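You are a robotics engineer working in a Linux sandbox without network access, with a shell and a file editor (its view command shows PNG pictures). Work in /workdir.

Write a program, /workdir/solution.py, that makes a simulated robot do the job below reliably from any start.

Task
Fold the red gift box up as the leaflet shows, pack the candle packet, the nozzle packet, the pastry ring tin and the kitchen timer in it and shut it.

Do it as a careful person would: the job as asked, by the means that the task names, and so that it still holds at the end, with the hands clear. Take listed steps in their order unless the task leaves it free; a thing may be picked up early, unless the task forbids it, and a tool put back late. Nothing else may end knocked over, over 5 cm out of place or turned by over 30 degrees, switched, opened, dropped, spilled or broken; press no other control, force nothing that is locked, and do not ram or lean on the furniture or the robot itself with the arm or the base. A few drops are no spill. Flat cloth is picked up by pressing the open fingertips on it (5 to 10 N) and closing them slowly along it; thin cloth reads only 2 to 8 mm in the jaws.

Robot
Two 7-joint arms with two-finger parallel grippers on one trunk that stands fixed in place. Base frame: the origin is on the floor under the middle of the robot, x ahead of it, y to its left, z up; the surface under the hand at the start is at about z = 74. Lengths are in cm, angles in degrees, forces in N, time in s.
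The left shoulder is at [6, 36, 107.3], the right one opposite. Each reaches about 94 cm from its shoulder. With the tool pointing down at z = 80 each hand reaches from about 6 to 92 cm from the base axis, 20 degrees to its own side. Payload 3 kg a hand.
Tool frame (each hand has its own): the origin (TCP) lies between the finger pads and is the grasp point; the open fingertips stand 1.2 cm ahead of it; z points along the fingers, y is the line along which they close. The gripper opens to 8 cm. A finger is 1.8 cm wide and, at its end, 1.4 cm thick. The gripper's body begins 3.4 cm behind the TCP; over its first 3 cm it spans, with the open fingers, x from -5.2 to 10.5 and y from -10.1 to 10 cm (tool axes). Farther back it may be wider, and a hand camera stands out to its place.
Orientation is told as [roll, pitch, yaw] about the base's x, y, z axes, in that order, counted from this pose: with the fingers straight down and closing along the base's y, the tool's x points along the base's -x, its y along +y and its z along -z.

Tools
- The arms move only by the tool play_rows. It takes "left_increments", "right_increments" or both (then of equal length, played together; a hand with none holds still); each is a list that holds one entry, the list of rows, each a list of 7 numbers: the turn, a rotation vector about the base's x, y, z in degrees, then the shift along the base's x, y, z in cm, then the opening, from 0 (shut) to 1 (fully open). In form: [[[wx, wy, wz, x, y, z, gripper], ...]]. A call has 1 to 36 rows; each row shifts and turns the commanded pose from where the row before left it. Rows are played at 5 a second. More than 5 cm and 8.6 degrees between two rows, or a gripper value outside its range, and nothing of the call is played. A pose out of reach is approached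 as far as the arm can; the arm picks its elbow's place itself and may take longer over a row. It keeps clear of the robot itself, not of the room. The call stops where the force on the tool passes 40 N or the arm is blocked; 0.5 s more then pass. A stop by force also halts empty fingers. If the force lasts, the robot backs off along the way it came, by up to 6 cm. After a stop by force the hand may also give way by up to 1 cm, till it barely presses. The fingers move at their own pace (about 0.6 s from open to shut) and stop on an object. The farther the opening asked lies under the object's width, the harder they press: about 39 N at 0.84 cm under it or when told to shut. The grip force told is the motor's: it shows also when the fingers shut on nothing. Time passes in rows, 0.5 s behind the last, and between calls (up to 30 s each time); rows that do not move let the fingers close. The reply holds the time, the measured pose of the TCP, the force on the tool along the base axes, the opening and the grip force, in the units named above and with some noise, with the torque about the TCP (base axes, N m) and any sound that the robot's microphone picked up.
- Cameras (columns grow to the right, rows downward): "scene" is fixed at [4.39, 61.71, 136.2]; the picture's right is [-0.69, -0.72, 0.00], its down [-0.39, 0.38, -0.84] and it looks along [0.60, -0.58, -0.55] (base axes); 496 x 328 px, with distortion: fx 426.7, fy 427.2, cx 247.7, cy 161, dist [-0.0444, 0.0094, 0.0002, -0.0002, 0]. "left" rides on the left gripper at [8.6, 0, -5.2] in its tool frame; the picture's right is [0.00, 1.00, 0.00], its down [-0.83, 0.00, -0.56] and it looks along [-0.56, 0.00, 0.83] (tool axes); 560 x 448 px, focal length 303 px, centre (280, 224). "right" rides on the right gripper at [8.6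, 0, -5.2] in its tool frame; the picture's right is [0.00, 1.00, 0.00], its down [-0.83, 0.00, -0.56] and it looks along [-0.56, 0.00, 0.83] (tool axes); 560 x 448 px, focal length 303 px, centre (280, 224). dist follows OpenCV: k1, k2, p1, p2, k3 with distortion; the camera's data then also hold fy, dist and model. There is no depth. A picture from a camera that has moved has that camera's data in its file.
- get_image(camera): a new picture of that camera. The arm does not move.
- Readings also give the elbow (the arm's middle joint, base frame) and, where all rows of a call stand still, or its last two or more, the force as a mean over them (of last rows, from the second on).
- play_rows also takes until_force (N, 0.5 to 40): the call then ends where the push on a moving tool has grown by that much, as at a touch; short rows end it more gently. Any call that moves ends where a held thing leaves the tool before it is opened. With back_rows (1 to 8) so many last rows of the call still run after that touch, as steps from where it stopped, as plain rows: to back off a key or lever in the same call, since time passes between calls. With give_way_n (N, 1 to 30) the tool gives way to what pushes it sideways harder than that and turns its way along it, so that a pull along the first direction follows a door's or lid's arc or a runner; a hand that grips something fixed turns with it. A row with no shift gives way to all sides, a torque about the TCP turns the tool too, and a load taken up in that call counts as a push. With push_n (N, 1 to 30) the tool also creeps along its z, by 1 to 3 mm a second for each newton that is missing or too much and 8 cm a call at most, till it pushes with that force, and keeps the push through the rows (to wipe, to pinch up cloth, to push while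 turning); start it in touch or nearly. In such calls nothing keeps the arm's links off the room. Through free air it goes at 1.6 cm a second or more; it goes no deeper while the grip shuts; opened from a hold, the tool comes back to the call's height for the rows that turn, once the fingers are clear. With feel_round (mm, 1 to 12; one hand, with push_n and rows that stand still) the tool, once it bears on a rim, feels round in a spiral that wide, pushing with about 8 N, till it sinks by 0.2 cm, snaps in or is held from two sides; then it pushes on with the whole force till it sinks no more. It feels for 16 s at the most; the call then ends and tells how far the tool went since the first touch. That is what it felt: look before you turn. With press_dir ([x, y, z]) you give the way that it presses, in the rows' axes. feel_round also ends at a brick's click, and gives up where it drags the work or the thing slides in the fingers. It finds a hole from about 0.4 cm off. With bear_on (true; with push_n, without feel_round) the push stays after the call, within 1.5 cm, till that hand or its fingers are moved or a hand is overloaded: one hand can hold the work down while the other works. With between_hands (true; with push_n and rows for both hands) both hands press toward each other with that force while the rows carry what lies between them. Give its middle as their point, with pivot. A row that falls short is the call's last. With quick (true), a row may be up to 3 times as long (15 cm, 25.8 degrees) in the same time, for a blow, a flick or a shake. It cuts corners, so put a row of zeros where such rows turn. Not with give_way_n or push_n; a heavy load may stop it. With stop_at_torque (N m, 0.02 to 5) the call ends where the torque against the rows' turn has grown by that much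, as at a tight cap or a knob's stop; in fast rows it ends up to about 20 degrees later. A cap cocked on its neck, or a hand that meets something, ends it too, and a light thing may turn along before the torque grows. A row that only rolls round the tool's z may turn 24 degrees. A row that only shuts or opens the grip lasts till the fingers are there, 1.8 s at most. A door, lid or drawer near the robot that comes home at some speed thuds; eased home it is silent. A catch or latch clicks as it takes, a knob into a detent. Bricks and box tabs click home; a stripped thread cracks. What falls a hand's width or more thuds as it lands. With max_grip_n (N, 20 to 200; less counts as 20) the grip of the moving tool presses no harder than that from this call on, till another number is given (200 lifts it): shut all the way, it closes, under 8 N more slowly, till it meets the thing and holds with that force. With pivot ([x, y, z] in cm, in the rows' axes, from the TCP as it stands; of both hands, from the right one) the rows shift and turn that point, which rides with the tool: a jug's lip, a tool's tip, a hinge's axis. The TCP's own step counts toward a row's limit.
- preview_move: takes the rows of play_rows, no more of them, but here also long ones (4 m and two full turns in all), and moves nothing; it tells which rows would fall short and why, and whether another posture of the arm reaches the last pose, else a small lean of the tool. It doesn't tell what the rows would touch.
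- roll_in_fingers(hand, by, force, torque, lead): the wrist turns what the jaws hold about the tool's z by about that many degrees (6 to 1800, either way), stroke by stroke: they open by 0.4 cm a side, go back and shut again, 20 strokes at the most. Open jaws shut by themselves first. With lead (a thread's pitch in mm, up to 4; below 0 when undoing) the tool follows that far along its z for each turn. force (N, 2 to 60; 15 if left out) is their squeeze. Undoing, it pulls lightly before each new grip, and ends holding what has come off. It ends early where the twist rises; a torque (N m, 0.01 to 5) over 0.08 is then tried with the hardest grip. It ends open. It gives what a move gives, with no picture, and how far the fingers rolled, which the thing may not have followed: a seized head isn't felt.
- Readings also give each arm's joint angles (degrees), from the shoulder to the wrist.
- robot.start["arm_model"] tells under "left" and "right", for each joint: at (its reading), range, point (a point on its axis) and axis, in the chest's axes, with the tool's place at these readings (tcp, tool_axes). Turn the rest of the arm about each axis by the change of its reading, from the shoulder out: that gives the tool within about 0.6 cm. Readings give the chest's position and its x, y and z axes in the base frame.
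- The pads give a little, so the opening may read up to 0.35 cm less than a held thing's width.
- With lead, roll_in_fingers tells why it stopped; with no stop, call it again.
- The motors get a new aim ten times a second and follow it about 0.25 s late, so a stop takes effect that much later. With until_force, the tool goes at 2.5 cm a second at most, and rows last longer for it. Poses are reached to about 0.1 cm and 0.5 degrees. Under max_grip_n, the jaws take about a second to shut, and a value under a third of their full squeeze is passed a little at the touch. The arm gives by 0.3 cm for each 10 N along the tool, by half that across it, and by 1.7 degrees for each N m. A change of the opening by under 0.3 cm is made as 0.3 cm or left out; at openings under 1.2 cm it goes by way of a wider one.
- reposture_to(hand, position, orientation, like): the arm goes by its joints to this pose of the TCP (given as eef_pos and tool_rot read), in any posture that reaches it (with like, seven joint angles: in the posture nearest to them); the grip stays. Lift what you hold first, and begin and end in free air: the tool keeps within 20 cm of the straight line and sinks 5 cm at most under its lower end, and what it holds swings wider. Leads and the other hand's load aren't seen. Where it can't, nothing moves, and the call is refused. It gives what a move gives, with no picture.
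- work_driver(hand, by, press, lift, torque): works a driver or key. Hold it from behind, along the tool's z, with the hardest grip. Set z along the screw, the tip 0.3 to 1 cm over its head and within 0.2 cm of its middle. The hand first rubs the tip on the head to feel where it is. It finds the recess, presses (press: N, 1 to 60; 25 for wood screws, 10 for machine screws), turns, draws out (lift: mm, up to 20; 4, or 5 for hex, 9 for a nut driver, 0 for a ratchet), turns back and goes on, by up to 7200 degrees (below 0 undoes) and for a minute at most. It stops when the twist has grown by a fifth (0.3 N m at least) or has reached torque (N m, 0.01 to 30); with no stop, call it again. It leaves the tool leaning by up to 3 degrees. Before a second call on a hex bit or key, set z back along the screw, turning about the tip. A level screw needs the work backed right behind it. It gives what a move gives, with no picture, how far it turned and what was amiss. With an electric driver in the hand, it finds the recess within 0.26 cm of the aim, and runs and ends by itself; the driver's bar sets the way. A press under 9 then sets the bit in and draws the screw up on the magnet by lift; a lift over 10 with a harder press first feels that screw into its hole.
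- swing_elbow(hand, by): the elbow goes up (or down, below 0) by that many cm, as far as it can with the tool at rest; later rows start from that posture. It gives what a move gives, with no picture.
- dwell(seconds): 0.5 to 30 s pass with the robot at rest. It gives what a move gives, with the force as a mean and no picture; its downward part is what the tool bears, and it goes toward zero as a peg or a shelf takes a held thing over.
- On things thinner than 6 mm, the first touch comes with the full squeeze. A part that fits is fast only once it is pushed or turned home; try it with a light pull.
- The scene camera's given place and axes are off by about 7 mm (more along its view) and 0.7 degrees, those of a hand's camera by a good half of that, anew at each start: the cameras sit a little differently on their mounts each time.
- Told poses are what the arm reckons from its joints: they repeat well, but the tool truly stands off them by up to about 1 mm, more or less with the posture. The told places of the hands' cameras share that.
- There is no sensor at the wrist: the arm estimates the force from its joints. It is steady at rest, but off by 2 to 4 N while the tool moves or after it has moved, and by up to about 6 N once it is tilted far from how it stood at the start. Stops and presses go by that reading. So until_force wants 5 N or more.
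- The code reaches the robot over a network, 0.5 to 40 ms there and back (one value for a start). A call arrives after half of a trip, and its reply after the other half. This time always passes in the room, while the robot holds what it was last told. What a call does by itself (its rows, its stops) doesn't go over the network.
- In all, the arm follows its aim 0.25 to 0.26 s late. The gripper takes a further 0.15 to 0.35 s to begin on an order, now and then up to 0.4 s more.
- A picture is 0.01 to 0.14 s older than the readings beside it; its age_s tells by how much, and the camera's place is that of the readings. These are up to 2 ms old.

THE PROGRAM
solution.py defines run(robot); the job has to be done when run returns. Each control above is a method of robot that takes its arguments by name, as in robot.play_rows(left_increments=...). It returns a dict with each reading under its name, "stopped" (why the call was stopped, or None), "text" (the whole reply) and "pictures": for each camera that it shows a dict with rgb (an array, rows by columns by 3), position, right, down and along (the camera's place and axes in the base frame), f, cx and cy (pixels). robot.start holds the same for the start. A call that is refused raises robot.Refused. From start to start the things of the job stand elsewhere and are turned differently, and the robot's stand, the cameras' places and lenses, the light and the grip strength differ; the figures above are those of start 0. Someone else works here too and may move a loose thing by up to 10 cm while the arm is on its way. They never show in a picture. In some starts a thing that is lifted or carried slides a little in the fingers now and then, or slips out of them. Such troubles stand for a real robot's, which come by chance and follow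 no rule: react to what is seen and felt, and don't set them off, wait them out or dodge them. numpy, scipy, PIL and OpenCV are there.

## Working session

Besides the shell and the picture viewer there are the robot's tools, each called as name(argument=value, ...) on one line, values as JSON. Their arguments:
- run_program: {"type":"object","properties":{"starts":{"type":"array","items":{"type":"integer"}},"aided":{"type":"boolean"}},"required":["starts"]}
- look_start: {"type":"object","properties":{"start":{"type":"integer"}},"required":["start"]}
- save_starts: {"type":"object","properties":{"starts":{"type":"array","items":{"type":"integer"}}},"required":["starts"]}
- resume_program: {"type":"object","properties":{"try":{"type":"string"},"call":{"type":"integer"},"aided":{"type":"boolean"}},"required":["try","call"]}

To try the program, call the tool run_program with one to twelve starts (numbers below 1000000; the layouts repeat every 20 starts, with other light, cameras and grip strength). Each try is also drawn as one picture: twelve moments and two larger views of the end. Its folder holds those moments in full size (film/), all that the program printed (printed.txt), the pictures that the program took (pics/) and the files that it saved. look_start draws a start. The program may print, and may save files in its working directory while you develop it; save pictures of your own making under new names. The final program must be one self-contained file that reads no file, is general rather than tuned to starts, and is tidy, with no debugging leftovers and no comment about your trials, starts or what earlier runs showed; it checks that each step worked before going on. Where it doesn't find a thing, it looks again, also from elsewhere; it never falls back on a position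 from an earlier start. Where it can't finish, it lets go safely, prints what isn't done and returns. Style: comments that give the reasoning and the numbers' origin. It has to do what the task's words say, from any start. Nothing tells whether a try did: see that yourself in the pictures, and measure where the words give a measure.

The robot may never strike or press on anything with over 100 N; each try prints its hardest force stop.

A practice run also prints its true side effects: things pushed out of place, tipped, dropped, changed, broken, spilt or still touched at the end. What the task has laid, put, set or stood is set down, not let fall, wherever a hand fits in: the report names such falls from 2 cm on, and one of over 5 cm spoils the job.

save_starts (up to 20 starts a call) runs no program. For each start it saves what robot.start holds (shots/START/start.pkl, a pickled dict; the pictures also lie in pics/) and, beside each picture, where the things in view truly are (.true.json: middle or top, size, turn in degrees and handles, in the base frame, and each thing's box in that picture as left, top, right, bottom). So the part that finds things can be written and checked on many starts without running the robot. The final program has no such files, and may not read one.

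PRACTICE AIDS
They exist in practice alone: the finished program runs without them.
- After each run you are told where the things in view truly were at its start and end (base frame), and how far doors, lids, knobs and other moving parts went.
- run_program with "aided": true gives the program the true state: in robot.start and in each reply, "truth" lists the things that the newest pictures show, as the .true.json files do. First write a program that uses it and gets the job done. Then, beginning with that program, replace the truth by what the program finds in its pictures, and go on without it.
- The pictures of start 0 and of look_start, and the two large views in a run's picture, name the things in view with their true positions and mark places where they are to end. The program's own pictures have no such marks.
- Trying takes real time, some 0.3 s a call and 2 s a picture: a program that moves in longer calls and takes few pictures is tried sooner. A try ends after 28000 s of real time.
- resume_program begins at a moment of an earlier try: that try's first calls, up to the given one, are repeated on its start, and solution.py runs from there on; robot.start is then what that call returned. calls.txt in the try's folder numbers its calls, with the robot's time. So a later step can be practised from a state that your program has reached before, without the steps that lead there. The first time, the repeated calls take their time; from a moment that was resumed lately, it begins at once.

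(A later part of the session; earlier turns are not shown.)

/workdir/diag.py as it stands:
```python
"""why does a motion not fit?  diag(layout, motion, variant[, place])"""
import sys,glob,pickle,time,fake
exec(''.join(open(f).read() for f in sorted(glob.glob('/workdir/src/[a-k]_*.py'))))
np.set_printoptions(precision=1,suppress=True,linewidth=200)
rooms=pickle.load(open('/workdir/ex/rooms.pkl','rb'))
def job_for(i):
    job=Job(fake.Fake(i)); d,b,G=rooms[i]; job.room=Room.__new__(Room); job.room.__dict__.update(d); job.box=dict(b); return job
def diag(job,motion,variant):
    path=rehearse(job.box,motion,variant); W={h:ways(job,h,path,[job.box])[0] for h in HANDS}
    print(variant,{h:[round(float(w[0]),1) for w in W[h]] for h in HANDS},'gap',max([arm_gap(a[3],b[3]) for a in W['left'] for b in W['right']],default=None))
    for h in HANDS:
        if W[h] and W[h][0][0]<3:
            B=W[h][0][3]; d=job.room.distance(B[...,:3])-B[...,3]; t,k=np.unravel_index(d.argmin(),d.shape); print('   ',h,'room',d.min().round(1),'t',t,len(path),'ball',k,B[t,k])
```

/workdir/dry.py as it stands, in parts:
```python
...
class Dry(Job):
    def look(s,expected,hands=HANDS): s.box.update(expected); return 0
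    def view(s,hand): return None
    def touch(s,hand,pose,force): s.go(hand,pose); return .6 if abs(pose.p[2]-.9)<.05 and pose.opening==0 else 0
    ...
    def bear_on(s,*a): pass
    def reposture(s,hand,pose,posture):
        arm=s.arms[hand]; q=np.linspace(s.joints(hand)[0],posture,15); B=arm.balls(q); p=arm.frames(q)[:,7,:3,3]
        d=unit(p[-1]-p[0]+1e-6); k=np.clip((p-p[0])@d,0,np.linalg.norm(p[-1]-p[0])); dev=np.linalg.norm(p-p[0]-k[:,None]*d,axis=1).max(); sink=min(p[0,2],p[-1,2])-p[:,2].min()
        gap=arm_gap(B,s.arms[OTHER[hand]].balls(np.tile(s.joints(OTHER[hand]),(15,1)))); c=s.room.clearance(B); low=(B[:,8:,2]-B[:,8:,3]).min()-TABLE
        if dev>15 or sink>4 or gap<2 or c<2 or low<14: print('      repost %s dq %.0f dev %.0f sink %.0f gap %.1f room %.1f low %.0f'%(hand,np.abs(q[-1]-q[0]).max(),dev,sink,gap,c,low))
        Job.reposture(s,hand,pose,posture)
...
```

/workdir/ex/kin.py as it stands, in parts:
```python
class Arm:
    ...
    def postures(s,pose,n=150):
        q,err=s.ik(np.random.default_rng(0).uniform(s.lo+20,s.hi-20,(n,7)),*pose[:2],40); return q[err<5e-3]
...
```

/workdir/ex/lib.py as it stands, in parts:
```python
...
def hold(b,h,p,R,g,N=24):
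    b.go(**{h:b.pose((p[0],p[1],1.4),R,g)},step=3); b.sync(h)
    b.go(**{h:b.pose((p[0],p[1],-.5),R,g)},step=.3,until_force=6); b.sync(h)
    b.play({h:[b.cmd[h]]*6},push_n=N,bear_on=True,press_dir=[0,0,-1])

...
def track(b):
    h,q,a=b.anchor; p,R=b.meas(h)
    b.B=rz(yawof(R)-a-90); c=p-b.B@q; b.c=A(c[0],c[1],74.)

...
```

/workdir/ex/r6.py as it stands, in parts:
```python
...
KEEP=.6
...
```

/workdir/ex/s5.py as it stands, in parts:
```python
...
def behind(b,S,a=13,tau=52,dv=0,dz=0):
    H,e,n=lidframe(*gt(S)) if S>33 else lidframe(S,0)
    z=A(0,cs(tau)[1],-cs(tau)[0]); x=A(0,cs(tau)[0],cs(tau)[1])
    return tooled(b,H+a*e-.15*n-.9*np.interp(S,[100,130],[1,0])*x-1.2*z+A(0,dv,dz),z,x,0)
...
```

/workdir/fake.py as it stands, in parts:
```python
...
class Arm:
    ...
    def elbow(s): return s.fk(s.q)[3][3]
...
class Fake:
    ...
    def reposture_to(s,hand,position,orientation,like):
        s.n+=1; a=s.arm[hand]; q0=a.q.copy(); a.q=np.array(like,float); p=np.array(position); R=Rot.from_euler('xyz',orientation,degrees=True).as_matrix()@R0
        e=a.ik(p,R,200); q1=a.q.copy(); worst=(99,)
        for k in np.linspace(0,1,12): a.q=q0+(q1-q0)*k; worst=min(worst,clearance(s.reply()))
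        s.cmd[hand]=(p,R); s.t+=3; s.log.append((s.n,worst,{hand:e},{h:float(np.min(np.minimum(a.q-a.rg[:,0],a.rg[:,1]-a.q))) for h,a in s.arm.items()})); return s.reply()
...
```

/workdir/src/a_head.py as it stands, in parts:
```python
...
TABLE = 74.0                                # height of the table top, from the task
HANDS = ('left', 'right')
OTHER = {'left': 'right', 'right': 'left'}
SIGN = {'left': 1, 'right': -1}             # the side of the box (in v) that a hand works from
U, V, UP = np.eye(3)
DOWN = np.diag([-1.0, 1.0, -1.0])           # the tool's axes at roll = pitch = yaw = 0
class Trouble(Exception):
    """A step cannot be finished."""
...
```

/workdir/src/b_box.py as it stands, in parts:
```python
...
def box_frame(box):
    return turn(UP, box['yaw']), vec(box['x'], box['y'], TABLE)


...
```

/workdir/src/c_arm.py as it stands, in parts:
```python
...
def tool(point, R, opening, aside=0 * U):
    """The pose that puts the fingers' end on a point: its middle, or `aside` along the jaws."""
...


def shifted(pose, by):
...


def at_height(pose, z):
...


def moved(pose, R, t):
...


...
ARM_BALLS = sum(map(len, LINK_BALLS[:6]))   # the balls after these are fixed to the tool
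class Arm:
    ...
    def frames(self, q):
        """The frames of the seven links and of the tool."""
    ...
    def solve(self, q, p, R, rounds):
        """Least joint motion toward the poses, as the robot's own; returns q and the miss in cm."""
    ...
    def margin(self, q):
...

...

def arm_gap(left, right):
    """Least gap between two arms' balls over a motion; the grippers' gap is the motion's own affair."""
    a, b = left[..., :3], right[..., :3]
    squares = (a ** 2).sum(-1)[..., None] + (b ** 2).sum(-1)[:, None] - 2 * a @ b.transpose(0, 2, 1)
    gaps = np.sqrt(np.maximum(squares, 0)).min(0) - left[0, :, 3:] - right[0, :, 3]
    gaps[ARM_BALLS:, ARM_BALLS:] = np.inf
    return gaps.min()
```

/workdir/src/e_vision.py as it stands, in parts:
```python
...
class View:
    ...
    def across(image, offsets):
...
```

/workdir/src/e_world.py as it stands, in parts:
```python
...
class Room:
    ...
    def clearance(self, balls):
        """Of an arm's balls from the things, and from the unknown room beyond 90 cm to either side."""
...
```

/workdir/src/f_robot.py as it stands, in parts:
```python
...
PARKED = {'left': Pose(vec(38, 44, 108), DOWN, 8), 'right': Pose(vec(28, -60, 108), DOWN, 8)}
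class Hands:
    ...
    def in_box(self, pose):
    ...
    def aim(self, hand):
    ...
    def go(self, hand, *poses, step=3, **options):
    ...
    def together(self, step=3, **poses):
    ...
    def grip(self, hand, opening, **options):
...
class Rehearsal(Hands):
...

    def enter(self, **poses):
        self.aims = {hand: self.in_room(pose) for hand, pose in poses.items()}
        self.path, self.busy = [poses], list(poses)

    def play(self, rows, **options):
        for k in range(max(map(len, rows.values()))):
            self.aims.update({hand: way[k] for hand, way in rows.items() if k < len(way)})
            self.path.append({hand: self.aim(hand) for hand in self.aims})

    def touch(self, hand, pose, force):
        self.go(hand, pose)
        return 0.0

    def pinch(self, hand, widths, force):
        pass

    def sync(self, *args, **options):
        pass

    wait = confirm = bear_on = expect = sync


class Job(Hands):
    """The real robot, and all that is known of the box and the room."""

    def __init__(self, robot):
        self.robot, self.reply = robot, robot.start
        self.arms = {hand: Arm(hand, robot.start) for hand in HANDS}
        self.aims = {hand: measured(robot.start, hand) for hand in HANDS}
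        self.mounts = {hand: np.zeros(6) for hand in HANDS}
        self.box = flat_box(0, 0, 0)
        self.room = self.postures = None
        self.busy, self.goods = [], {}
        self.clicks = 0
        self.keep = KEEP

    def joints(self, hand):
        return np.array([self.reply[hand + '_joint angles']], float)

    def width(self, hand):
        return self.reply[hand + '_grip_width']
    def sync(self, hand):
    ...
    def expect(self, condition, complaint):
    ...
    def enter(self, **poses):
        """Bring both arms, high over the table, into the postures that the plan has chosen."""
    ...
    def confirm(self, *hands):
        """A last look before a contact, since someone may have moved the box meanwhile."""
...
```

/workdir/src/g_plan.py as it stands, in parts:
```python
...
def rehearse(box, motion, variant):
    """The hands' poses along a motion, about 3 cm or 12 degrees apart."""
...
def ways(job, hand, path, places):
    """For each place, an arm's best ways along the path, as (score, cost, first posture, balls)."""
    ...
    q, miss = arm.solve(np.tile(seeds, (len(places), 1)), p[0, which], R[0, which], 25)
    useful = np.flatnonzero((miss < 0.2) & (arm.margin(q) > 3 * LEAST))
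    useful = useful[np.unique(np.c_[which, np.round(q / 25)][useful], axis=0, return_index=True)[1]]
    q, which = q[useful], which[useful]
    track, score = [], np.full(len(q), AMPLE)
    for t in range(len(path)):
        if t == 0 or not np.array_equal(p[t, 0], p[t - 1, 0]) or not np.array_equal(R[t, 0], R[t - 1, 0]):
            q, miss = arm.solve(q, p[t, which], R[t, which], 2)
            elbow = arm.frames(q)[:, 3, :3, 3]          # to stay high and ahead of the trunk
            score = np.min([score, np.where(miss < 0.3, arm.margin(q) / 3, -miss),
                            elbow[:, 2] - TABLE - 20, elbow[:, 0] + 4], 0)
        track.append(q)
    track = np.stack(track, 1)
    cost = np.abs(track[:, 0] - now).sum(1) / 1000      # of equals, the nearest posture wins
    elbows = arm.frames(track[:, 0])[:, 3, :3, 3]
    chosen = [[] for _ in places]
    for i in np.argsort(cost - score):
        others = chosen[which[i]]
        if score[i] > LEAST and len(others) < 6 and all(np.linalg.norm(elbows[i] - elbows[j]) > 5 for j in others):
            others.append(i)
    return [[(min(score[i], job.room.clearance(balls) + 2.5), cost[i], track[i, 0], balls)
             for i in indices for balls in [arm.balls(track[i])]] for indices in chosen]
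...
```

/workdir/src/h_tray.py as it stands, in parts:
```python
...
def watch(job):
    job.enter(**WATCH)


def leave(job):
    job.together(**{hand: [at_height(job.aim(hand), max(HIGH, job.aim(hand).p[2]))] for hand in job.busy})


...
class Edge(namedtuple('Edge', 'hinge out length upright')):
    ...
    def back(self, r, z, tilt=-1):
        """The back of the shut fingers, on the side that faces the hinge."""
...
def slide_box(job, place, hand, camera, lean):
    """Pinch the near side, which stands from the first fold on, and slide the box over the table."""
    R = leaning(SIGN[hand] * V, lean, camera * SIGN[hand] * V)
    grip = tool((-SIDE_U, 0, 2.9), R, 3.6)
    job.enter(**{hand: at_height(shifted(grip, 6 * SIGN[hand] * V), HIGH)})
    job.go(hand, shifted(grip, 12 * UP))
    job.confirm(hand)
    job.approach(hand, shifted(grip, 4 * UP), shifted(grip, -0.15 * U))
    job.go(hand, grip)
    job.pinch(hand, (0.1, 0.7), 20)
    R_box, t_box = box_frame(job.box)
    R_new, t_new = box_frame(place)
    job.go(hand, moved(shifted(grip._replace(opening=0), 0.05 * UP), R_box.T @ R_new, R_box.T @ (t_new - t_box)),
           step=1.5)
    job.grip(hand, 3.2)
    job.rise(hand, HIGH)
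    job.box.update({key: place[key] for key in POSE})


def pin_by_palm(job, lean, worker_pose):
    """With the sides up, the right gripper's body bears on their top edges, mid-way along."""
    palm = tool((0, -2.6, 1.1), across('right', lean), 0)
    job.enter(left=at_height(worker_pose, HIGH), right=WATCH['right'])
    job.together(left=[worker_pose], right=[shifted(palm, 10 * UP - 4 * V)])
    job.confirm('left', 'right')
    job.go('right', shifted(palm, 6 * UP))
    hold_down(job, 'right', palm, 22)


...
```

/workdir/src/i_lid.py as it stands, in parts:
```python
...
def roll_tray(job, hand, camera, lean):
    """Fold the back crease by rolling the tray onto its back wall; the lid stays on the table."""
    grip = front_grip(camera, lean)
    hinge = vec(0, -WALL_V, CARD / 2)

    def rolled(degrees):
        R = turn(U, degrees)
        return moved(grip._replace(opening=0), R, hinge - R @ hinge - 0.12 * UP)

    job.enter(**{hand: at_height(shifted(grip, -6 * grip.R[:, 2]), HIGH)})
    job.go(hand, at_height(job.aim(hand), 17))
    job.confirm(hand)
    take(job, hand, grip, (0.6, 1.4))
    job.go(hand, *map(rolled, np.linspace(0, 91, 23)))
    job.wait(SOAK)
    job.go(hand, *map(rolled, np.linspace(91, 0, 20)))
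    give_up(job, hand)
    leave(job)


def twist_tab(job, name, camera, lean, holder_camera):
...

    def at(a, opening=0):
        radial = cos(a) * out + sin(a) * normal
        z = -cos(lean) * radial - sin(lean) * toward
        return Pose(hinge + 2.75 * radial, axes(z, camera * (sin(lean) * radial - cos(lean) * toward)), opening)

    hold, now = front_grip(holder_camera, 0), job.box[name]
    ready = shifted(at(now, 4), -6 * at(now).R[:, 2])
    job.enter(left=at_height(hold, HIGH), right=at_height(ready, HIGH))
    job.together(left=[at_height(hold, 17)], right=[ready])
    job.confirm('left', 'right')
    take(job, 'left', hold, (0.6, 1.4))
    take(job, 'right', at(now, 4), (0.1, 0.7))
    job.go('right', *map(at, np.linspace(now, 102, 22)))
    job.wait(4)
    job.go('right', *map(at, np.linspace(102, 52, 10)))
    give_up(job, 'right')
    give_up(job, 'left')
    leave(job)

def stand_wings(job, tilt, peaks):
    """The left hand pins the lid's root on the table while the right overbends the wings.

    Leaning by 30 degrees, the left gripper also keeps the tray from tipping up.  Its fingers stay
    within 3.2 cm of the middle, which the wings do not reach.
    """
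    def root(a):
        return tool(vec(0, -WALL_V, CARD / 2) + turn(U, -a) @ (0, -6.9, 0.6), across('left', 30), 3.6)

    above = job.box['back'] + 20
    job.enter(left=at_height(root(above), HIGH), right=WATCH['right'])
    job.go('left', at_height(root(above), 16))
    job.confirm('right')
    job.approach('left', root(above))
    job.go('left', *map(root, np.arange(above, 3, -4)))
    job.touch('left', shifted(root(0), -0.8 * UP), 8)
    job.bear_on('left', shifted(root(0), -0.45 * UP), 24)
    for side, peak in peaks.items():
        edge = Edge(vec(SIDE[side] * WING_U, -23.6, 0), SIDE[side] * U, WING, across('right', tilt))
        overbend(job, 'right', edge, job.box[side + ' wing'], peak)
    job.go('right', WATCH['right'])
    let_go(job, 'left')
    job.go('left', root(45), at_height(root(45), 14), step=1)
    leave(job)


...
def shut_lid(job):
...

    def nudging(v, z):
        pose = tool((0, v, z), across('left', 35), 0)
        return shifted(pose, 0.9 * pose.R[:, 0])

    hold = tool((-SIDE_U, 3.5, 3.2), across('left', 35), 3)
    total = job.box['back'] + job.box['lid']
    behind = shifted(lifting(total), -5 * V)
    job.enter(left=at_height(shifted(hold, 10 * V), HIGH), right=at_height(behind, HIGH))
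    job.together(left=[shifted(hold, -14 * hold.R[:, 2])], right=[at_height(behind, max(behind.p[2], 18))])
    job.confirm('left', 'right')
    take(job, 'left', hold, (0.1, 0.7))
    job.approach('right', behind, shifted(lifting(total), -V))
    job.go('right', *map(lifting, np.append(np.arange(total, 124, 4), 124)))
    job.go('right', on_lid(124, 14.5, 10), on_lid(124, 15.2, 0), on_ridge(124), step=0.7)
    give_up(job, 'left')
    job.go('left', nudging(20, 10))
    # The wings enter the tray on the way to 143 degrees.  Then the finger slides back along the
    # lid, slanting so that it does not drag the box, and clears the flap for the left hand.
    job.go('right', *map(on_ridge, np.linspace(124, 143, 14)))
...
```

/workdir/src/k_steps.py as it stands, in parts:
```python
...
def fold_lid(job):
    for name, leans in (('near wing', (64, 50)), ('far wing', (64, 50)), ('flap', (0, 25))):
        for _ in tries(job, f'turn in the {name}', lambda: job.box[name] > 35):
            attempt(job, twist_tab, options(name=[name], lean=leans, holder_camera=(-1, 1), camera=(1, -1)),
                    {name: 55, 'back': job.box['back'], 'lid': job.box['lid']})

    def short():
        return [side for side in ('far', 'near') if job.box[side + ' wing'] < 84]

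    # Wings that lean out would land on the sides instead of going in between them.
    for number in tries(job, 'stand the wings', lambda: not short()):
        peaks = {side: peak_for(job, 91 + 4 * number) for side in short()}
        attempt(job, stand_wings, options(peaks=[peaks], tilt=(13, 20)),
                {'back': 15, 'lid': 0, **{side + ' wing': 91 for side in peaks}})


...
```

```bash
cd /workdir && python - <<'E'
exec(open('/workdir/diag.py').read())
job=job_for(7)
path=rehearse(job.box,lift_side,dict(side='near',worker='right',lean=22,bite=.7))
arm=job.arms['right']; print(arm.low,arm.high)
P=[moved(p['right'],*box_frame(job.box)) for p in path]
seeds=np.random.default_rng(0).uniform(arm.low+20,arm.high-20,(200,7))
q,miss=arm.solve(seeds,P[0].p[None],P[0].R[None],30); q=q[(miss<.2)&(arm.margin(q)>4)]
q=q[np.unique(np.round(q/25),axis=0,return_index=True)[1]]
T=[];M=[]
for p in P:
    q,miss=arm.solve(q,p.p[None],p.R[None],2); T.append(q); M.append(miss)
T=np.array(T); M=np.array(M)
for i in range(T.shape[1]):
    m=arm.margin(T[:,i]); e=arm.frames(T[:,i])[:,3,:3,3]; t=m.argmin()
    if m.min()>0 or i%4==0: print(T[0,i].round(),T[t,i].round(),t,'margin %.0f miss %.1f'%(m.min(),M[:,i].max()),'elbow',e.min(0))
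path=rehearse(job.box,lift_side,dict(side='near',worker='left',lean=22,bite=.7)); W={h:ways(job,h,path,[job.box])[0] for h in HANDS}
for a in W['left']:
  for b in W['right']:
    A,B=a[3],b[3]; g=np.linalg.norm(A[:,:,None,:3]-B[:,None,:,:3],axis=3)-A[:,:,None,3]-B[:,None,:,3]; g[:,ARM_BALLS:,ARM_BALLS:]=99
    print(a[2].round(),b[2].round(),g.min().round(1),np.unravel_index(g.argmin(),g.shape),len(path))
E
```

```text
[-164.  -99. -164.    6. -164.  -33. -209.] [164.  99. 164. 174. 164. 179. 119.]
[-144.   56.  127.  161.  -38.   61.  -44.] [-132.   41.  129.  167.  -38.   46.  -29.] 4 margin 7 miss 1.6 elbow [ -9.3 -55.  129. ]
[-151.   50.  134.  162.  -30.   57.  -51.] [-125.  -23.  164.  153.   57.    9.  -77.] 14 margin 0 miss 0.3 elbow [ -9.3 -51.3 131.8]
[-155.   48.  138.  163.  -25.   55.  -54.] [-132.  -22.  164.  155.   49.    6.  -71.] 14 margin 0 miss 6.8 elbow [ -9.1 -50.1 133.1]
[-138.   64.  122.  160.  -46.   67.  -38.] [ -0.  20.  19. 157. -53.   7.   9.] 15 margin 7 miss 0.7 elbow [ -8.9 -59.  125.1]
[-137.   65.  122.  160.  -46.   68.  -38.] [ -3.  20.  22. 157. -55.   8.  12.] 15 margin 8 miss 0.4 elbow [ -8.9 -59.3 124.8]
[-128.   80.  116.  158.  -58.   81.  -28.] [-112.   69.  109.  163.  -64.   70.  -10.] 4 margin 11 miss 0.0 elbow [ -6.8 -65.5 116.2]
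[-121.   95.  115.  157.  -65.   94.  -22.] [-121.   95.  115.  157.  -65.   94.  -22.] 0 margin 4 miss 0.0 elbow [ -3.7 -68.4 108.2]
[-123.   89.  115.  157.  -62.   89.  -25.] [-123.   89.  115.  157.  -62.   89.  -25.] 0 margin 10 miss 0.0 elbow [ -5.  -67.6 111.3]
[ -86.  -79.   60.  157.   66.   97. -126.] [-57. -95. 105. 150. 105.  84. -89.] 18 margin 4 miss 0.0 elbow [-10.2  -7.8 102.5]
[ -66.  -54.   49.  159.   51.   73. -114.] [ -54.  -59.   65.  163.   63.   68. -101.] 4 margin 11 miss 0.0 elbow [ -6.7 -12.8 119.7]
[ -48.  -43.   33.  161.   37.   61. -103.] [-38. -41.  50. 165.  47.  52. -89.] 4 margin 9 miss 0.4 elbow [ -4.6 -27.5 131.6]
[ -50.  -44.   36.  161.   39.   62. -104.] [-41. -43.  53. 165.  49.  53. -91.] 4 margin 9 miss 0.1 elbow [ -5.1 -24.1 130.5]
[ -60.  -49.   44.  160.   46.   68. -110.] [-49. -51.  60. 164.  58.  61. -97.] 4 margin 10 miss 0.0 elbow [ -6.4 -16.4 125. ]
[-27. -38.  12. 163.  22.  54. -91.] [-18. -32.  28. 167.  29.  42. -76.] 4 margin 7 miss 0.7 elbow [ -4.8 -37.5 132.6]
[-37. -39.  23. 162.  29.  57. -96.] [ 41.  21.  -8. 157.  25.   1. -53.] 17 margin 1 miss 2.5 elbow [ -3.9 -44.8 133.8]
[-30. -38.  16. 163.  24.  55. -92.] [-21. -33.  31. 167.  32.  43. -78.] 4 margin 7 miss 0.9 elbow [ -4.5 -37.9 132.5]
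[-25. -37.  10. 163.  20.  53. -89.] [-16. -31.  25. 168.  27.  42. -75.] 4 margin 6 miss 0.4 elbow [ -5.  -36.8 132.8]
[  4. -39. -20. 164.  -4.  51. -71.] [ 31.  20.  -6. 158.  -6.   1. -29.] 17 margin 1 miss 0.0 elbow [ -7.7 -39.6 133.9]
[ -5. -38. -10. 164.   5.  51. -77.] [ 23.  20.  -3. 156. -29.   2. -12.] 17 margin 2 miss 0.0 elbow [ -6.9 -36.3 133.7]
[-11. -37.  -4. 164.   9.  51. -81.] [ 17.  21.   0. 155. -41.   3.  -3.] 17 margin 3 miss 0.1 elbow [ -6.4 -34.5 133.6]
[ 36. -57. -53. 161. -39.  62. -44.] [ 49. -42. -52. 166. -39.  46. -28.] 4 margin 8 miss 1.1 elbow [ -9.3 -55.4 128.7]
[ 26. -49. -44. 162. -27.  56. -53.] [ 52.  23. -15. 154.  47.   4. -70.] 17 margin 4 miss 0.1 elbow [ -9.2 -49.9 132.6]
[ 24. -47. -41. 163. -24.  55. -55.] [ 48.  22. -12. 155.  41.   3. -65.] 17 margin 3 miss 0.1 elbow [ -9.1 -48.5 133.4]
[ 15. -43. -32. 163. -15.  52. -63.] [ 40.  21.  -8. 157.  22.   1. -51.] 17 margin 1 miss 0.0 elbow [ -8.5 -44.4 133.8]
[ 18. -44. -35. 163. -18.  53. -60.] [ 42.  21.  -9. 156.  29.   2. -56.] 17 margin 2 miss 0.0 elbow [ -8.7 -45.8 133.7]
[ 57. -90. -65. 157. -63.  90. -24.] [ 57. -90. -65. 157. -63.  90. -24.] 0 margin 9 miss 0.0 elbow [ -4.8 -67.8 110.9]
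[ 57. -89. -65. 157. -62.  89. -25.] [ 57. -89. -65. 157. -62.  89. -25.] 0 margin 10 miss 0.0 elbow [ -5.  -67.7 111.2]
[ 50. -77. -63. 159. -55.  78. -30.] [ 66. -65. -69. 163. -62.  66. -12.] 4 margin 11 miss 0.0 elbow [ -7.4 -64.4 118.1]
[ 47. -71. -61. 159. -52.  74. -33.] [ 62. -58. -66. 164. -57.  60. -16.] 4 margin 10 miss 0.0 elbow [ -8.2 -62.3 121.2]
[ 38. -59. -55. 161. -41.  64. -42.] [ 45.  22. -10. 156.  35.   2. -61.] 17 margin 2 miss 5.4 elbow [ -9.2 -56.7 127.5]
[ 112.   56. -129.  159.   53.   75. -115.] [ 125.   61. -114.  163.   65.   71. -102.] 4 margin 11 miss 0.0 elbow [ -6.7 -11.9 118.1]
[  88.   89. -119.  156.   71.  107. -130.] [ 110.   99. -107.  161.   82.  107. -111.] 4 margin 0 miss 0.9 elbow [-11.   -8.8  99.6]
[ 132.   43. -147.  161.   37.   61. -103.] [ 142.   41. -130.  165.   47.   51.  -89.] 4 margin 9 miss 0.4 elbow [ -4.6 -27.6 131.6]
[ 138.   41. -152.  162.   33.   58.  -99.] [ 57.  24. -19. 153.  54.   6. -75.] 17 margin 6 miss 1.2 elbow [ -3.6 -51.  133.1]
[ 16.  26.  25.  95.  -1.  60. -80.] [ -86.  -79.   60.  157.   66.   97. -126.] -6.5 (np.int64(21), np.int64(23), np.int64(20)) 29
[ 16.  26.  25.  95.  -1.  60. -80.] [ 112.   56. -129.  159.   53.   75. -115.] -3.7 (np.int64(19), np.int64(28), np.int64(21)) 29
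[ 16.  26.  25.  95.  -1.  60. -80.] [  88.   89. -119.  156.   71.  107. -130.] -6.0 (np.int64(28), np.int64(23), np.int64(20)) 29
[ -2.  33.  48.  94. -16.  61. -71.] [ -86.  -79.   60.  157.   66.   97. -126.] -4.5 (np.int64(22), np.int64(23), np.int64(20)) 29
[ -2.  33.  48.  94. -16.  61. -71.] [ 112.   56. -129.  159.   53.   75. -115.] -3.7 (np.int64(19), np.int64(28), np.int64(21)) 29
[ -2.  33.  48.  94. -16.  61. -71.] [  88.   89. -119.  156.   71.  107. -130.] -4.9 (np.int64(28), np.int64(23), np.int64(20)) 29
[ 42.  24.  -6.  95.  14.  61. -89.] [ -86.  -79.   60.  157.   66.   97. -126.] -8.8 (np.int64(21), np.int64(23), np.int64(20)) 29
[ 42.  24.  -6.  95.  14.  61. -89.] [ 112.   56. -129.  159.   53.   75. -115.] -4.4 (np.int64(11), np.int64(23), np.int64(19)) 29
[ 42.  24.  -6.  95.  14.  61. -89.] [  88.   89. -119.  156.   71.  107. -130.] -8.8 (np.int64(13), np.int64(23), np.int64(20)) 29
[-15.  47.  69.  93. -37.  67. -60.] [ -86.  -79.   60.  157.   66.   97. -126.] -3.9 (np.int64(15), np.int64(28), np.int64(21)) 29
[-15.  47.  69.  93. -37.  67. -60.] [ 112.   56. -129.  159.   53.   75. -115.] -3.7 (np.int64(19), np.int64(28), np.int64(21)) 29
[-15.  47.  69.  93. -37.  67. -60.] [  88.   89. -119.  156.   71.  107. -130.] -3.0 (np.int64(16), np.int64(27), np.int64(22)) 29
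[ 68.  29. -37.  93.  30.  65. -98.] [ -86.  -79.   60.  157.   66.   97. -126.] -8.1 (np.int64(10), np.int64(24), np.int64(20)) 29
[ 68.  29. -37.  93.  30.  65. -98.] [ 112.   56. -129.  159.   53.   75. -115.] -6.9 (np.int64(20), np.int64(20), np.int64(16)) 29
[ 68.  29. -37.  93.  30.  65. -98.] [  88.   89. -119.  156.   71.  107. -130.] -8.2 (np.int64(16), np.int64(24), np.int64(20)) 29
[-19.  64.  85.  91. -56.  78. -51.] [ -86.  -79.   60.  157.   66.   97. -126.] -3.9 (np.int64(15), np.int64(28), np.int64(21)) 29
[-19.  64.  85.  91. -56.  78. -51.] [ 112.   56. -129.  159.   53.   75. -115.] -3.7 (np.int64(19), np.int64(28), np.int64(21)) 29
[-19.  64.  85.  91. -56.  78. -51.] [  88.   89. -119.  156.   71.  107. -130.] -3.0 (np.int64(16), np.int64(27), np.int64(22)) 29
```

```bash
cd /workdir && cat > ed.py <<'E'
def sub(f,a,b,n=1):
    f=f if '/' in f or f.endswith('.py') else [g for g in __import__('glob').glob('/workdir/src/%s_*.py'%f)][0]
    s=open(f).read(); assert a in s,(f,a); assert n!=1 or s.count(a)==1,('many',f,a); open(f,'w').write(s.replace(a,b))
def between(f,a,b,new):
    f=f if '/' in f or f.endswith('.py') else [g for g in __import__('glob').glob('/workdir/src/%s_*.py'%f)][0]
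    s=open(f).read(); i=s.index(a); j=s.index(b,i+1) if b else len(s); open(f,'w').write(s[:i]+new+s[j:])
E
python - <<'E'
from ed import *
between('f','    def enter(self, **poses):\n        """Bring','    def view(','''    def enter(self, **poses):
        """Bring both arms, high over the table, into the postures that the plan has chosen."""
        self.busy = list(poses)
        now = {hand: self.joints(hand)[0] for hand in HANDS}
        choices = [[(first, self.route(first, now[OTHER[first]])),
                    (OTHER[first], self.route(OTHER[first], self.postures[first]))] for first in HANDS]
        for hand, (score, corners) in max(choices, key=lambda moves: min(route[0] for _, route in moves)):
            self.expect(score > 0, f'there is no free way for the {hand} arm')
            # In legs of 50 degrees at most, the robot keeps to the way that was checked.
            for a, b in zip(corners, corners[1:]):
                for posture in np.linspace(a, b, 1 + int(np.ceil((np.abs(b - a).max() - 3) / 50)))[1:]:
                    self.reposture(hand, posture)
        self.together(**{hand: [poses.get(hand, self.in_box(PARKED[hand]))] for hand in HANDS})

    def route(self, hand, other_posture):
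        """A way by the joints to the planned posture: straight if that is free, else round a corner.

        Returns its least gap (to things, the other arm, the trunk, the box below) and its corners.
        """
        arm, start, goal = self.arms[hand], self.joints(hand)[0], self.postures[hand]
        other = self.arms[OTHER[hand]].balls(other_posture[None])
        best = (-np.inf, None)
        for spread in np.linspace(0, 50, 150):
            corner = np.clip((start + goal) / 2 + spread * self.random.normal(size=7), arm.low + 8, arm.high - 8)
            balls = arm.balls(np.vstack([np.linspace(start, corner, 8), np.linspace(corner, goal, 8)]))
            hand_balls = balls[:, ARM_BALLS:]
            lowest = (hand_balls[..., 2] - hand_balls[..., 3]).min(1)
            gap = min(self.room.clearance(balls), arm_gap(balls, other, grippers=True) - 1,
                      hand_balls[..., 0].min() - 15, lowest.min() - lowest[[0, -1]].min() + 6)
            if gap > best[0]:
                best = (gap, [start, corner, goal] if spread else [start, goal])
            if best[0] > 3 - spread / 25:
                break
        return best

    def reposture(self, hand, posture):
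        frame = self.arms[hand].frames(posture[None])[0, 7, :3]
        angles = Rotation.from_matrix(frame[:, :3] @ DOWN).as_euler('xyz', degrees=True)
        try:
            self.reply = self.robot.reposture_to(hand=hand, position=frame[:, 3].tolist(),
                                                 orientation=angles.tolist(), like=posture.tolist())
        except self.robot.Refused as refusal:
            raise Trouble(f'the {hand} arm cannot change its posture: {refusal}')
        self.sync(hand)

''')
sub('f',"        self.keep = KEEP\n","        self.keep = KEEP\n        self.random = np.random.default_rng(0)\n")
between('c','def arm_gap(',None,'''def arm_gap(left, right, grippers=False):
    """Least gap between two arms' balls over a motion; that of the grippers counts only if asked for."""
    a, b = left[..., :3], right[..., :3]
    squares = (a ** 2).sum(-1)[..., None] + (b ** 2).sum(-1)[:, None] - 2 * a @ b.transpose(0, 2, 1)
    gaps = np.sqrt(np.maximum(squares, 0)).min(0) - left[0, :, 3:] - right[0, :, 3]
    if not grippers:
        gaps[ARM_BALLS:, ARM_BALLS:] = np.inf
    return gaps.min()
''')
sub('g','np.random.default_rng(0).uniform','job.random.uniform')
sub('g','''# to stay high and ahead of the trunk
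            score = np.min([score, np.where(miss < 0.3, arm.margin(q) / 3, -miss),
                            elbow[:, 2] - TABLE - 20, elbow[:, 0] + 4], 0)''','''# to stay high, off the trunk and not far behind it
            score = np.min([score, np.where(miss < 0.3, arm.margin(q) / 3, -miss), elbow[:, 2] - TABLE - 20,
                            np.hypot(*elbow[:, :2].T) - 22, elbow[:, 0] + 14], 0)''')
sub('g',"cost = np.abs(track[:, 0] - now).sum(1) / 1000 ","cost = np.abs(track[:, 0] - now).sum(1) / 800 ")
sub('h','''def leave(job):''','''def begin(job, **poses):
    """Come down to these poses from above and from wider apart, and take a last look."""
    job.enter(**{hand: at_height(shifted(pose, 6 * SIGN[hand] * V), HIGH) for hand, pose in poses.items()})
    job.together(**{hand: [pose] for hand, pose in poses.items()})
    job.confirm(*poses)


def leave(job):''')
sub('h','''    job.enter(**WATCH)
    job.together(**{holder: [shifted(pin, 9 * UP + 3 * SIGN[holder] * V)], worker: [edge.back(2, 12)]})
    job.confirm(worker)
''','''    begin(job, **{holder: shifted(pin, 12 * UP + 3 * SIGN[holder] * V), worker: edge.back(2, 14)})
''')
sub('h','''    job.enter(**WATCH)
    job.together(**{holder: [shifted(pin, 8 * UP)], OTHER[holder]: [worker_pose]})
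    job.confirm(OTHER[holder])
''','''    begin(job, **{holder: shifted(pin, 12 * UP), OTHER[holder]: worker_pose})
''')
sub('h','''    job.enter(**{hand: at_height(shifted(grip, 6 * SIGN[hand] * V), HIGH)})
    job.go(hand, shifted(grip, 12 * UP))
    job.confirm(hand)
''','''    begin(job, **{hand: shifted(grip, 14 * UP)})
''')
sub('h','''    job.enter(left=at_height(worker_pose, HIGH), right=WATCH['right'])
    job.together(left=[worker_pose], right=[shifted(palm, 10 * UP - 4 * V)])
    job.confirm('left', 'right')
''','''    begin(job, left=worker_pose, right=shifted(palm, 12 * UP - 4 * V))
''')
sub('i','''    job.enter(**{hand: at_height(shifted(grip, -6 * grip.R[:, 2]), HIGH)})
    job.go(hand, at_height(job.aim(hand), 17))
    job.confirm(hand)
''','''    begin(job, **{hand: at_height(shifted(grip, -6 * grip.R[:, 2]), 17)})
''')
sub('i','''    job.enter(left=at_height(hold, HIGH), right=at_height(ready, HIGH))
    job.together(left=[at_height(hold, 17)], right=[ready])
    job.confirm('left', 'right')
''','''    begin(job, left=at_height(hold, 17), right=ready)
''')
sub('i','''    job.enter(left=at_height(root(above), HIGH), right=WATCH['right'])
    job.go('left', at_height(root(above), 16))
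    job.confirm('right')
''','''    waiting = tool((0, -24, 24), across('right', tilt), 8)
    begin(job, left=at_height(root(above), 16), right=waiting)
''')
sub('i',"    job.go('right', WATCH['right'])\n","    job.go('right', waiting)\n")
sub('i','''    job.enter(left=at_height(shifted(hold, 10 * V), HIGH), right=at_height(behind, HIGH))
    job.together(left=[shifted(hold, -14 * hold.R[:, 2])], right=[at_height(behind, max(behind.p[2], 18))])
    job.confirm('left', 'right')
''','''    begin(job, left=shifted(hold, -14 * hold.R[:, 2]), right=at_height(behind, max(behind.p[2], 18)))
''')
sub('k',"""    for name, leans in (('near wing', (64, 50)), ('far wing', (64, 50)), ('flap', (0, 25))):""","""    for name, lean, camera in (('near wing', 64, 1), ('far wing', 64, -1), ('flap', 0, -1)):""")
sub('k',"lean=leans, holder_camera=(-1, 1), camera=(1, -1)","lean=[lean], camera=(camera, -camera), holder_camera=(-1, 1)")
between('dry.py','    def reposture(','_best=','''    def route(s,hand,o):
        r=Job.route(s,hand,o)
        if r[0]<1.5: print('      route',hand,round(r[0],1),len(r[1]))
        return r
''')
E
(timeout 280 python dry.py 0 1 2 3 4 5 6 > /tmp/d1.txt 2>&1 & timeout 280 python dry.py 7 8 9 11 13 17 18 > /tmp/d2.txt 2>&1; wait); cat /tmp/d1.txt /tmp/d2.txt | grep -v "slide_box.*score 4\|n=1 score 0.0" | cut -c1-150
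```

```text
== layout 0 [ 69.3 -14.2  -0.2] edge 45.0
      route left 0.9 2
      route right 0.9 2
      route left 0.9 2
      route right 0.9 2
  lift_side    n=131 score 4.0 [ 60. -14.  15.] {'side': 'far', 'lean': 22, 'worker': 'left'} 1.6s
      route left 1.1 2
      route right 1.1 2
      route right -0.7 2
      route left -0.7 2
      route left -4.9 2
      route right -4.9 2
  twist_tab    n=206 score 4.0 [ 60. -14. -15.] {'name': 'far wing', 'lean': 64, 'camera': -1, 'holder_camera': -1} 20.6s
calls 368 time 816
cpu 32
== layout 1 [ 47.2 -21.    0.3] edge 30.0
  lift_side    n=73 score 4.0 [ 42. -22.   0.] {'side': 'far', 'lean': 22, 'worker': 'left'} 1.2s
  fold_ears    n=93 score 4.0 [ 51. -34.   0.] {'worker': 'right', 'lean': 22, 'tilt': 0} 1.7s
  fold_ears    n=1 score 2.8 [ 51. -34.   0.] {'worker': 'left', 'lean': 22, 'tilt': 10} 0.2s
  fold_ears    n=93 score 4.0 [ 48. -34.   0.] {'worker': 'left', 'lean': 22, 'tilt': 0} 1.8s
      route right -1.9 2
      route left -1.9 2
      route left -7.1 2
      route right -7.1 2
  twist_tab    n=1 score 3.0 [ 48. -34.   0.] {'name': 'near wing', 'lean': 64, 'camera': 1, 'holder_camera': -1} 0.2s
  twist_tab    n=145 score 4.0 [ 48. -30.   0.] {'name': 'near wing', 'lean': 64, 'camera': 1, 'holder_camera': -1} 1.8s
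  twist_tab    n=159 score 3.9 [ 48. -26. -15.] {'name': 'flap', 'lean': 0, 'camera': -1, 'holder_camera': -1} 7.3s
calls 412 time 904
cpu 26
== layout 2 [ 60.6 -11.3 -15. ] edge 40.0
  lift_side    n=65 score 4.0 [ 55. -10.   0.] {'side': 'far', 'lean': 22, 'worker': 'left'} 0.8s
  lift_front   n=1 score 2.8 [ 55. -10.   0.] {'lean': 20, 'camera': -1} 0.1s
  lift_front   n=92 score 4.0 [ 55. -14.   0.] {'lean': 20, 'camera': -1} 1.2s
      route right -1.7 2
      route left -1.7 2
      route left -6.7 2
      route right -6.7 2
calls 367 time 810
cpu 10
== layout 3 [ 58.8 -26.4 -28. ] edge 40.0
  stand_side   n=1 score 2.5 [ 58.8 -26.4 -28. ] {'side': 'near', 'lean': 14, 'worker': 'right'} 0.2s
      route left 0.5 2
      route right 0.5 2
  stand_side   n=1 score 2.6 [ 58.8 -26.4 -28. ] {'side': 'near', 'lean': 14, 'worker': 'right'} 0.2s
      route left 0.6 2
      route right 0.6 2
  lift_side    n=66 score 4.0 [ 55. -30. -15.] {'side': 'far', 'lean': 22, 'worker': 'right'} 3.2s
      route left 1.0 2
      route right 1.0 2
  fold_ears    n=78 score 4.0 [ 52. -30.   0.] {'worker': 'left', 'lean': 22, 'tilt': 0} 1.0s
      route right -0.6 2
      route left -0.6 2
      route left -4.8 2
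      route right -4.8 2
  twist_tab    n=151 score 4.0 [ 55. -26. -15.] {'name': 'far wing', 'lean': 64, 'camera': -1, 'holder_camera': -1} 5.9s
  stand_wings  n=167 score 4.0 [ 52. -22.   0.] {'tilt': 13} 2.2s
calls 396 time 869
cpu 22
== layout 4 [ 47.5 -12.8 -12.1] edge 35.0
  lift_front   n=1 score 2.1 [ 47.5 -12.8 -12.1] {'lean': 20, 'camera': -1} 0.1s
  lift_front   n=166 score 4.0 [ 50. -14. -15.] {'lean': 20, 'camera': -1} 2.0s
      route right -0.7 2
      route left -0.7 2
      route left -4.7 2
      route right -4.7 2
  twist_tab    n=226 score 4.0 [ 56. -10.   0.] {'name': 'near wing', 'lean': 64, 'camera': 1, 'holder_camera': -1} 18.8s
calls 361 time 793
cpu 29
== layout 5 [ 52.9 -16.   15.1] edge 40.0
      route right -2.4 2
      route left -2.4 2
      route left -7.3 2
      route right -7.3 2
  twist_tab    n=144 score 4.0 [ 49. -14.   0.] {'name': 'far wing', 'lean': 64, 'camera': -1, 'holder_camera': -1} 8.3s
calls 358 time 797
cpu 17
== layout 6 [ 57.9 -25.5 -24.2] edge 45.0
      route left 1.0 2
      route right 1.0 2
      route left 0.9 2
      route right 0.9 2
  lift_side    n=58 score 4.0 [ 60. -22. -15.] {'side': 'far', 'lean': 22, 'worker': 'right'} 1.9s
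      route left 1.1 2
      route right 1.1 2
  fold_ears    n=71 score 4.0 [ 60. -22.   0.] {'worker': 'left', 'lean': 22, 'tilt': 0} 1.0s
      route left 1.3 2
      route right 1.3 2
fold_ears broken off: a hand fell short of its pose
fold_ears broken off: a hand fell short of its pose
      route right -0.7 2
      route left -0.7 2
      route left -4.8 2
      route right -4.8 2
  twist_tab    n=125 score 4.0 [ 60. -22. -15.] {'name': 'far wing', 'lean': 64, 'camera': -1, 'holder_camera': -1} 5.3s
  stand_wings  n=139 score 4.0 [ 57. -18.   0.] {'tilt': 13} 2.0s
  call 165 clear (8.8, 5, 5) short {'l': np.float64(2.9)} limit {'l': 16, 'r': 50}
  call 167 clear (8.8, 5, 5) short {'l': np.float64(2.9)} limit {'l': 16, 'r': 50}
  call 168 clear (13.5, 5, 5) short {'l': np.float64(2.9)} limit {'l': 16, 'r': 50}
  call 169 clear (15.3, 5, 5) short {'l': np.float64(2.9)} limit {'l': 16, 'r': 50}
  call 170 clear (15.8, 8, 5) short {'l': np.float64(2.9)} limit {'l': 16, 'r': 50}
  call 185 clear (10.3, 5, 5) short {'l': np.float64(2.9)} limit {'l': 3, 'r': 50}
  call 187 clear (10.3, 5, 5) short {'l': np.float64(2.9)} limit {'l': 3, 'r': 50}
  call 188 clear (13.9, 5, 5) short {'l': np.float64(2.9)} limit {'l': 6, 'r': 50}
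  call 189 clear (15.3, 5, 5) short {'l': np.float64(2.9)} limit {'l': 10, 'r': 50}
  call 190 clear (16.2, 8, 5) short {'l': np.float64(2.9)} limit {'l': 12, 'r': 50}
calls 435 time 949
cpu 23
== layout 7 [ 51.1 -19.2 -29. ] edge 35.0
      route left 1.0 2
      route right 1.0 2
  fold_ears    n=1 score 2.6 [ 51.1 -19.2 -29. ] {'worker': 'left', 'lean': 22, 'tilt': 0} 0.2s
  fold_ears    n=51 score 4.0 [ 50. -22. -15.] {'worker': 'left', 'lean': 22, 'tilt': 0} 0.7s
      route right -0.7 2
      route left -0.7 2
      route left -4.8 2
      route right -4.8 2
  twist_tab    n=79 score 4.0 [ 50. -22.   0.] {'name': 'near wing', 'lean': 64, 'camera': 1, 'holder_camera': -1} 0.9s
calls 364 time 801
cpu 10
== layout 8 [ 50.4 -20.3  28.4] edge 30.0
      route left 1.1 2
      route right 1.1 2
      route left 1.1 2
      route right 1.1 2
  stand_side   n=1 score 1.6 [ 50.4 -20.3  28.4] {'side': 'near', 'lean': 22, 'worker': 'left'} 0.3s
      route left 0.7 2
      route right 0.7 2
      route right -3.7 2
      route left -3.7 2
      route left -8.8 2
      route right -8.8 2
  twist_tab    n=214 score 4.0 [ 48. -18.   0.] {'name': 'far wing', 'lean': 64, 'camera': -1, 'holder_camera': -1} 23.4s
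calls 352 time 781
cpu 35
== layout 9 [ 51.3 -20.3  -4.9] edge 40.0
      route left 1.0 2
      route right 1.0 2
      route right -1.1 2
      route left -1.1 2
      route left -6.3 2
      route right -6.3 2
  twist_tab    n=1 score 3.0 [ 51.3 -20.3  -4.9] {'name': 'near wing', 'lean': 64, 'camera': 1, 'holder_camera': -1} 0.2s
calls 340 time 758
cpu 8
      route left -2.7 2
      route right -2.7 2
== layout 11 [ 55.  -35.5  10.5] edge 35.0
      route left 1.1 2
      route right 1.1 2
      route left 1.1 2
      route right 1.1 2
  lift_side    n=31 score 4.0 [ 50. -34.  30.] {'side': 'far', 'lean': 22, 'worker': 'left'} 0.4s
      route left -0.9 2
      route right -0.9 2
      route right -2.5 2
      route left -2.5 2
      route left -8.0 2
      route right -8.0 2
  twist_tab    n=101 score 4.0 [ 50. -26.  15.] {'name': 'near wing', 'lean': 64, 'camera': 1, 'holder_camera': -1} 4.6s
  twist_tab    n=101 score 4.0 [ 50. -26. -15.] {'name': 'far wing', 'lean': 64, 'camera': -1, 'holder_camera': -1} 4.0s
  stand_wings  n=108 score 4.0 [ 44. -26.   0.] {'tilt': 13} 3.0s
calls 404 time 895
cpu 22
      route left 1.2 2
      route right 1.2 2
== layout 13 [ 58.  -27.4  31.3] edge 45.0
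      route left 1.1 2
      route right 1.1 2
      route left 1.0 2
      route right 1.0 2
      route left -1.4 2
      route right -1.4 2
  roll_tray    n=90 score 4.0 [ 57. -26.  15.] {'lean': 20, 'camera': -1, 'hand': 'right'} 8.4s
      route right -0.6 2
      route left -0.6 2
      route left -5.4 2
      route right -5.4 2
  twist_tab    n=91 score 4.0 [ 60. -22. -15.] {'name': 'far wing', 'lean': 64, 'camera': -1, 'holder_camera': -1} 3.4s
  stand_wings  n=100 score 4.0 [ 54. -18.   0.] {'tilt': 13} 1.3s
calls 384 time 848
cpu 22
      route left -1.4 2
      route right -1.4 2
== layout 17 [ 52.1 -30.1 -14.4] edge 40.0
      route left 1.1 2
      route right 1.1 2
      route left 1.0 2
      route right 1.0 2
  lift_side    n=15 score 4.0 [ 49. -30.   0.] {'side': 'far', 'lean': 22, 'worker': 'right'} 0.6s
      route left 1.0 2
      route right 1.0 2
      route right -1.9 2
      route left -1.9 2
      route left -7.5 2
      route right -7.5 2
  twist_tab    n=50 score 4.0 [ 49. -26.   0.] {'name': 'far wing', 'lean': 64, 'camera': -1, 'holder_camera': -1} 3.4s
      route right 0.8 2
      route right 0.8 2
  stand_wings  n=58 score 4.0 [ 49. -22.   0.] {'tilt': 13} 1.0s
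  shut_lid     n=64 score 4.0 [ 55. -26. -15.] {} 1.2s
calls 394 time 862
cpu 20
== layout 18 [ 43.3 -17.1  -0.2] edge 30.0
  fold_ears    n=131 score 4.0 [ 51. -30.   0.] {'worker': 'right', 'lean': 22, 'tilt': 0} 2.2s
      route right -2.6 2
      route left -2.6 2
      route left -7.9 2
      route right -7.9 2
  twist_tab    n=186 score 4.0 [ 48. -26. -15.] {'name': 'far wing', 'lean': 64, 'camera': -1, 'holder_camera': -1} 16.3s
calls 363 time 799
cpu 27
```

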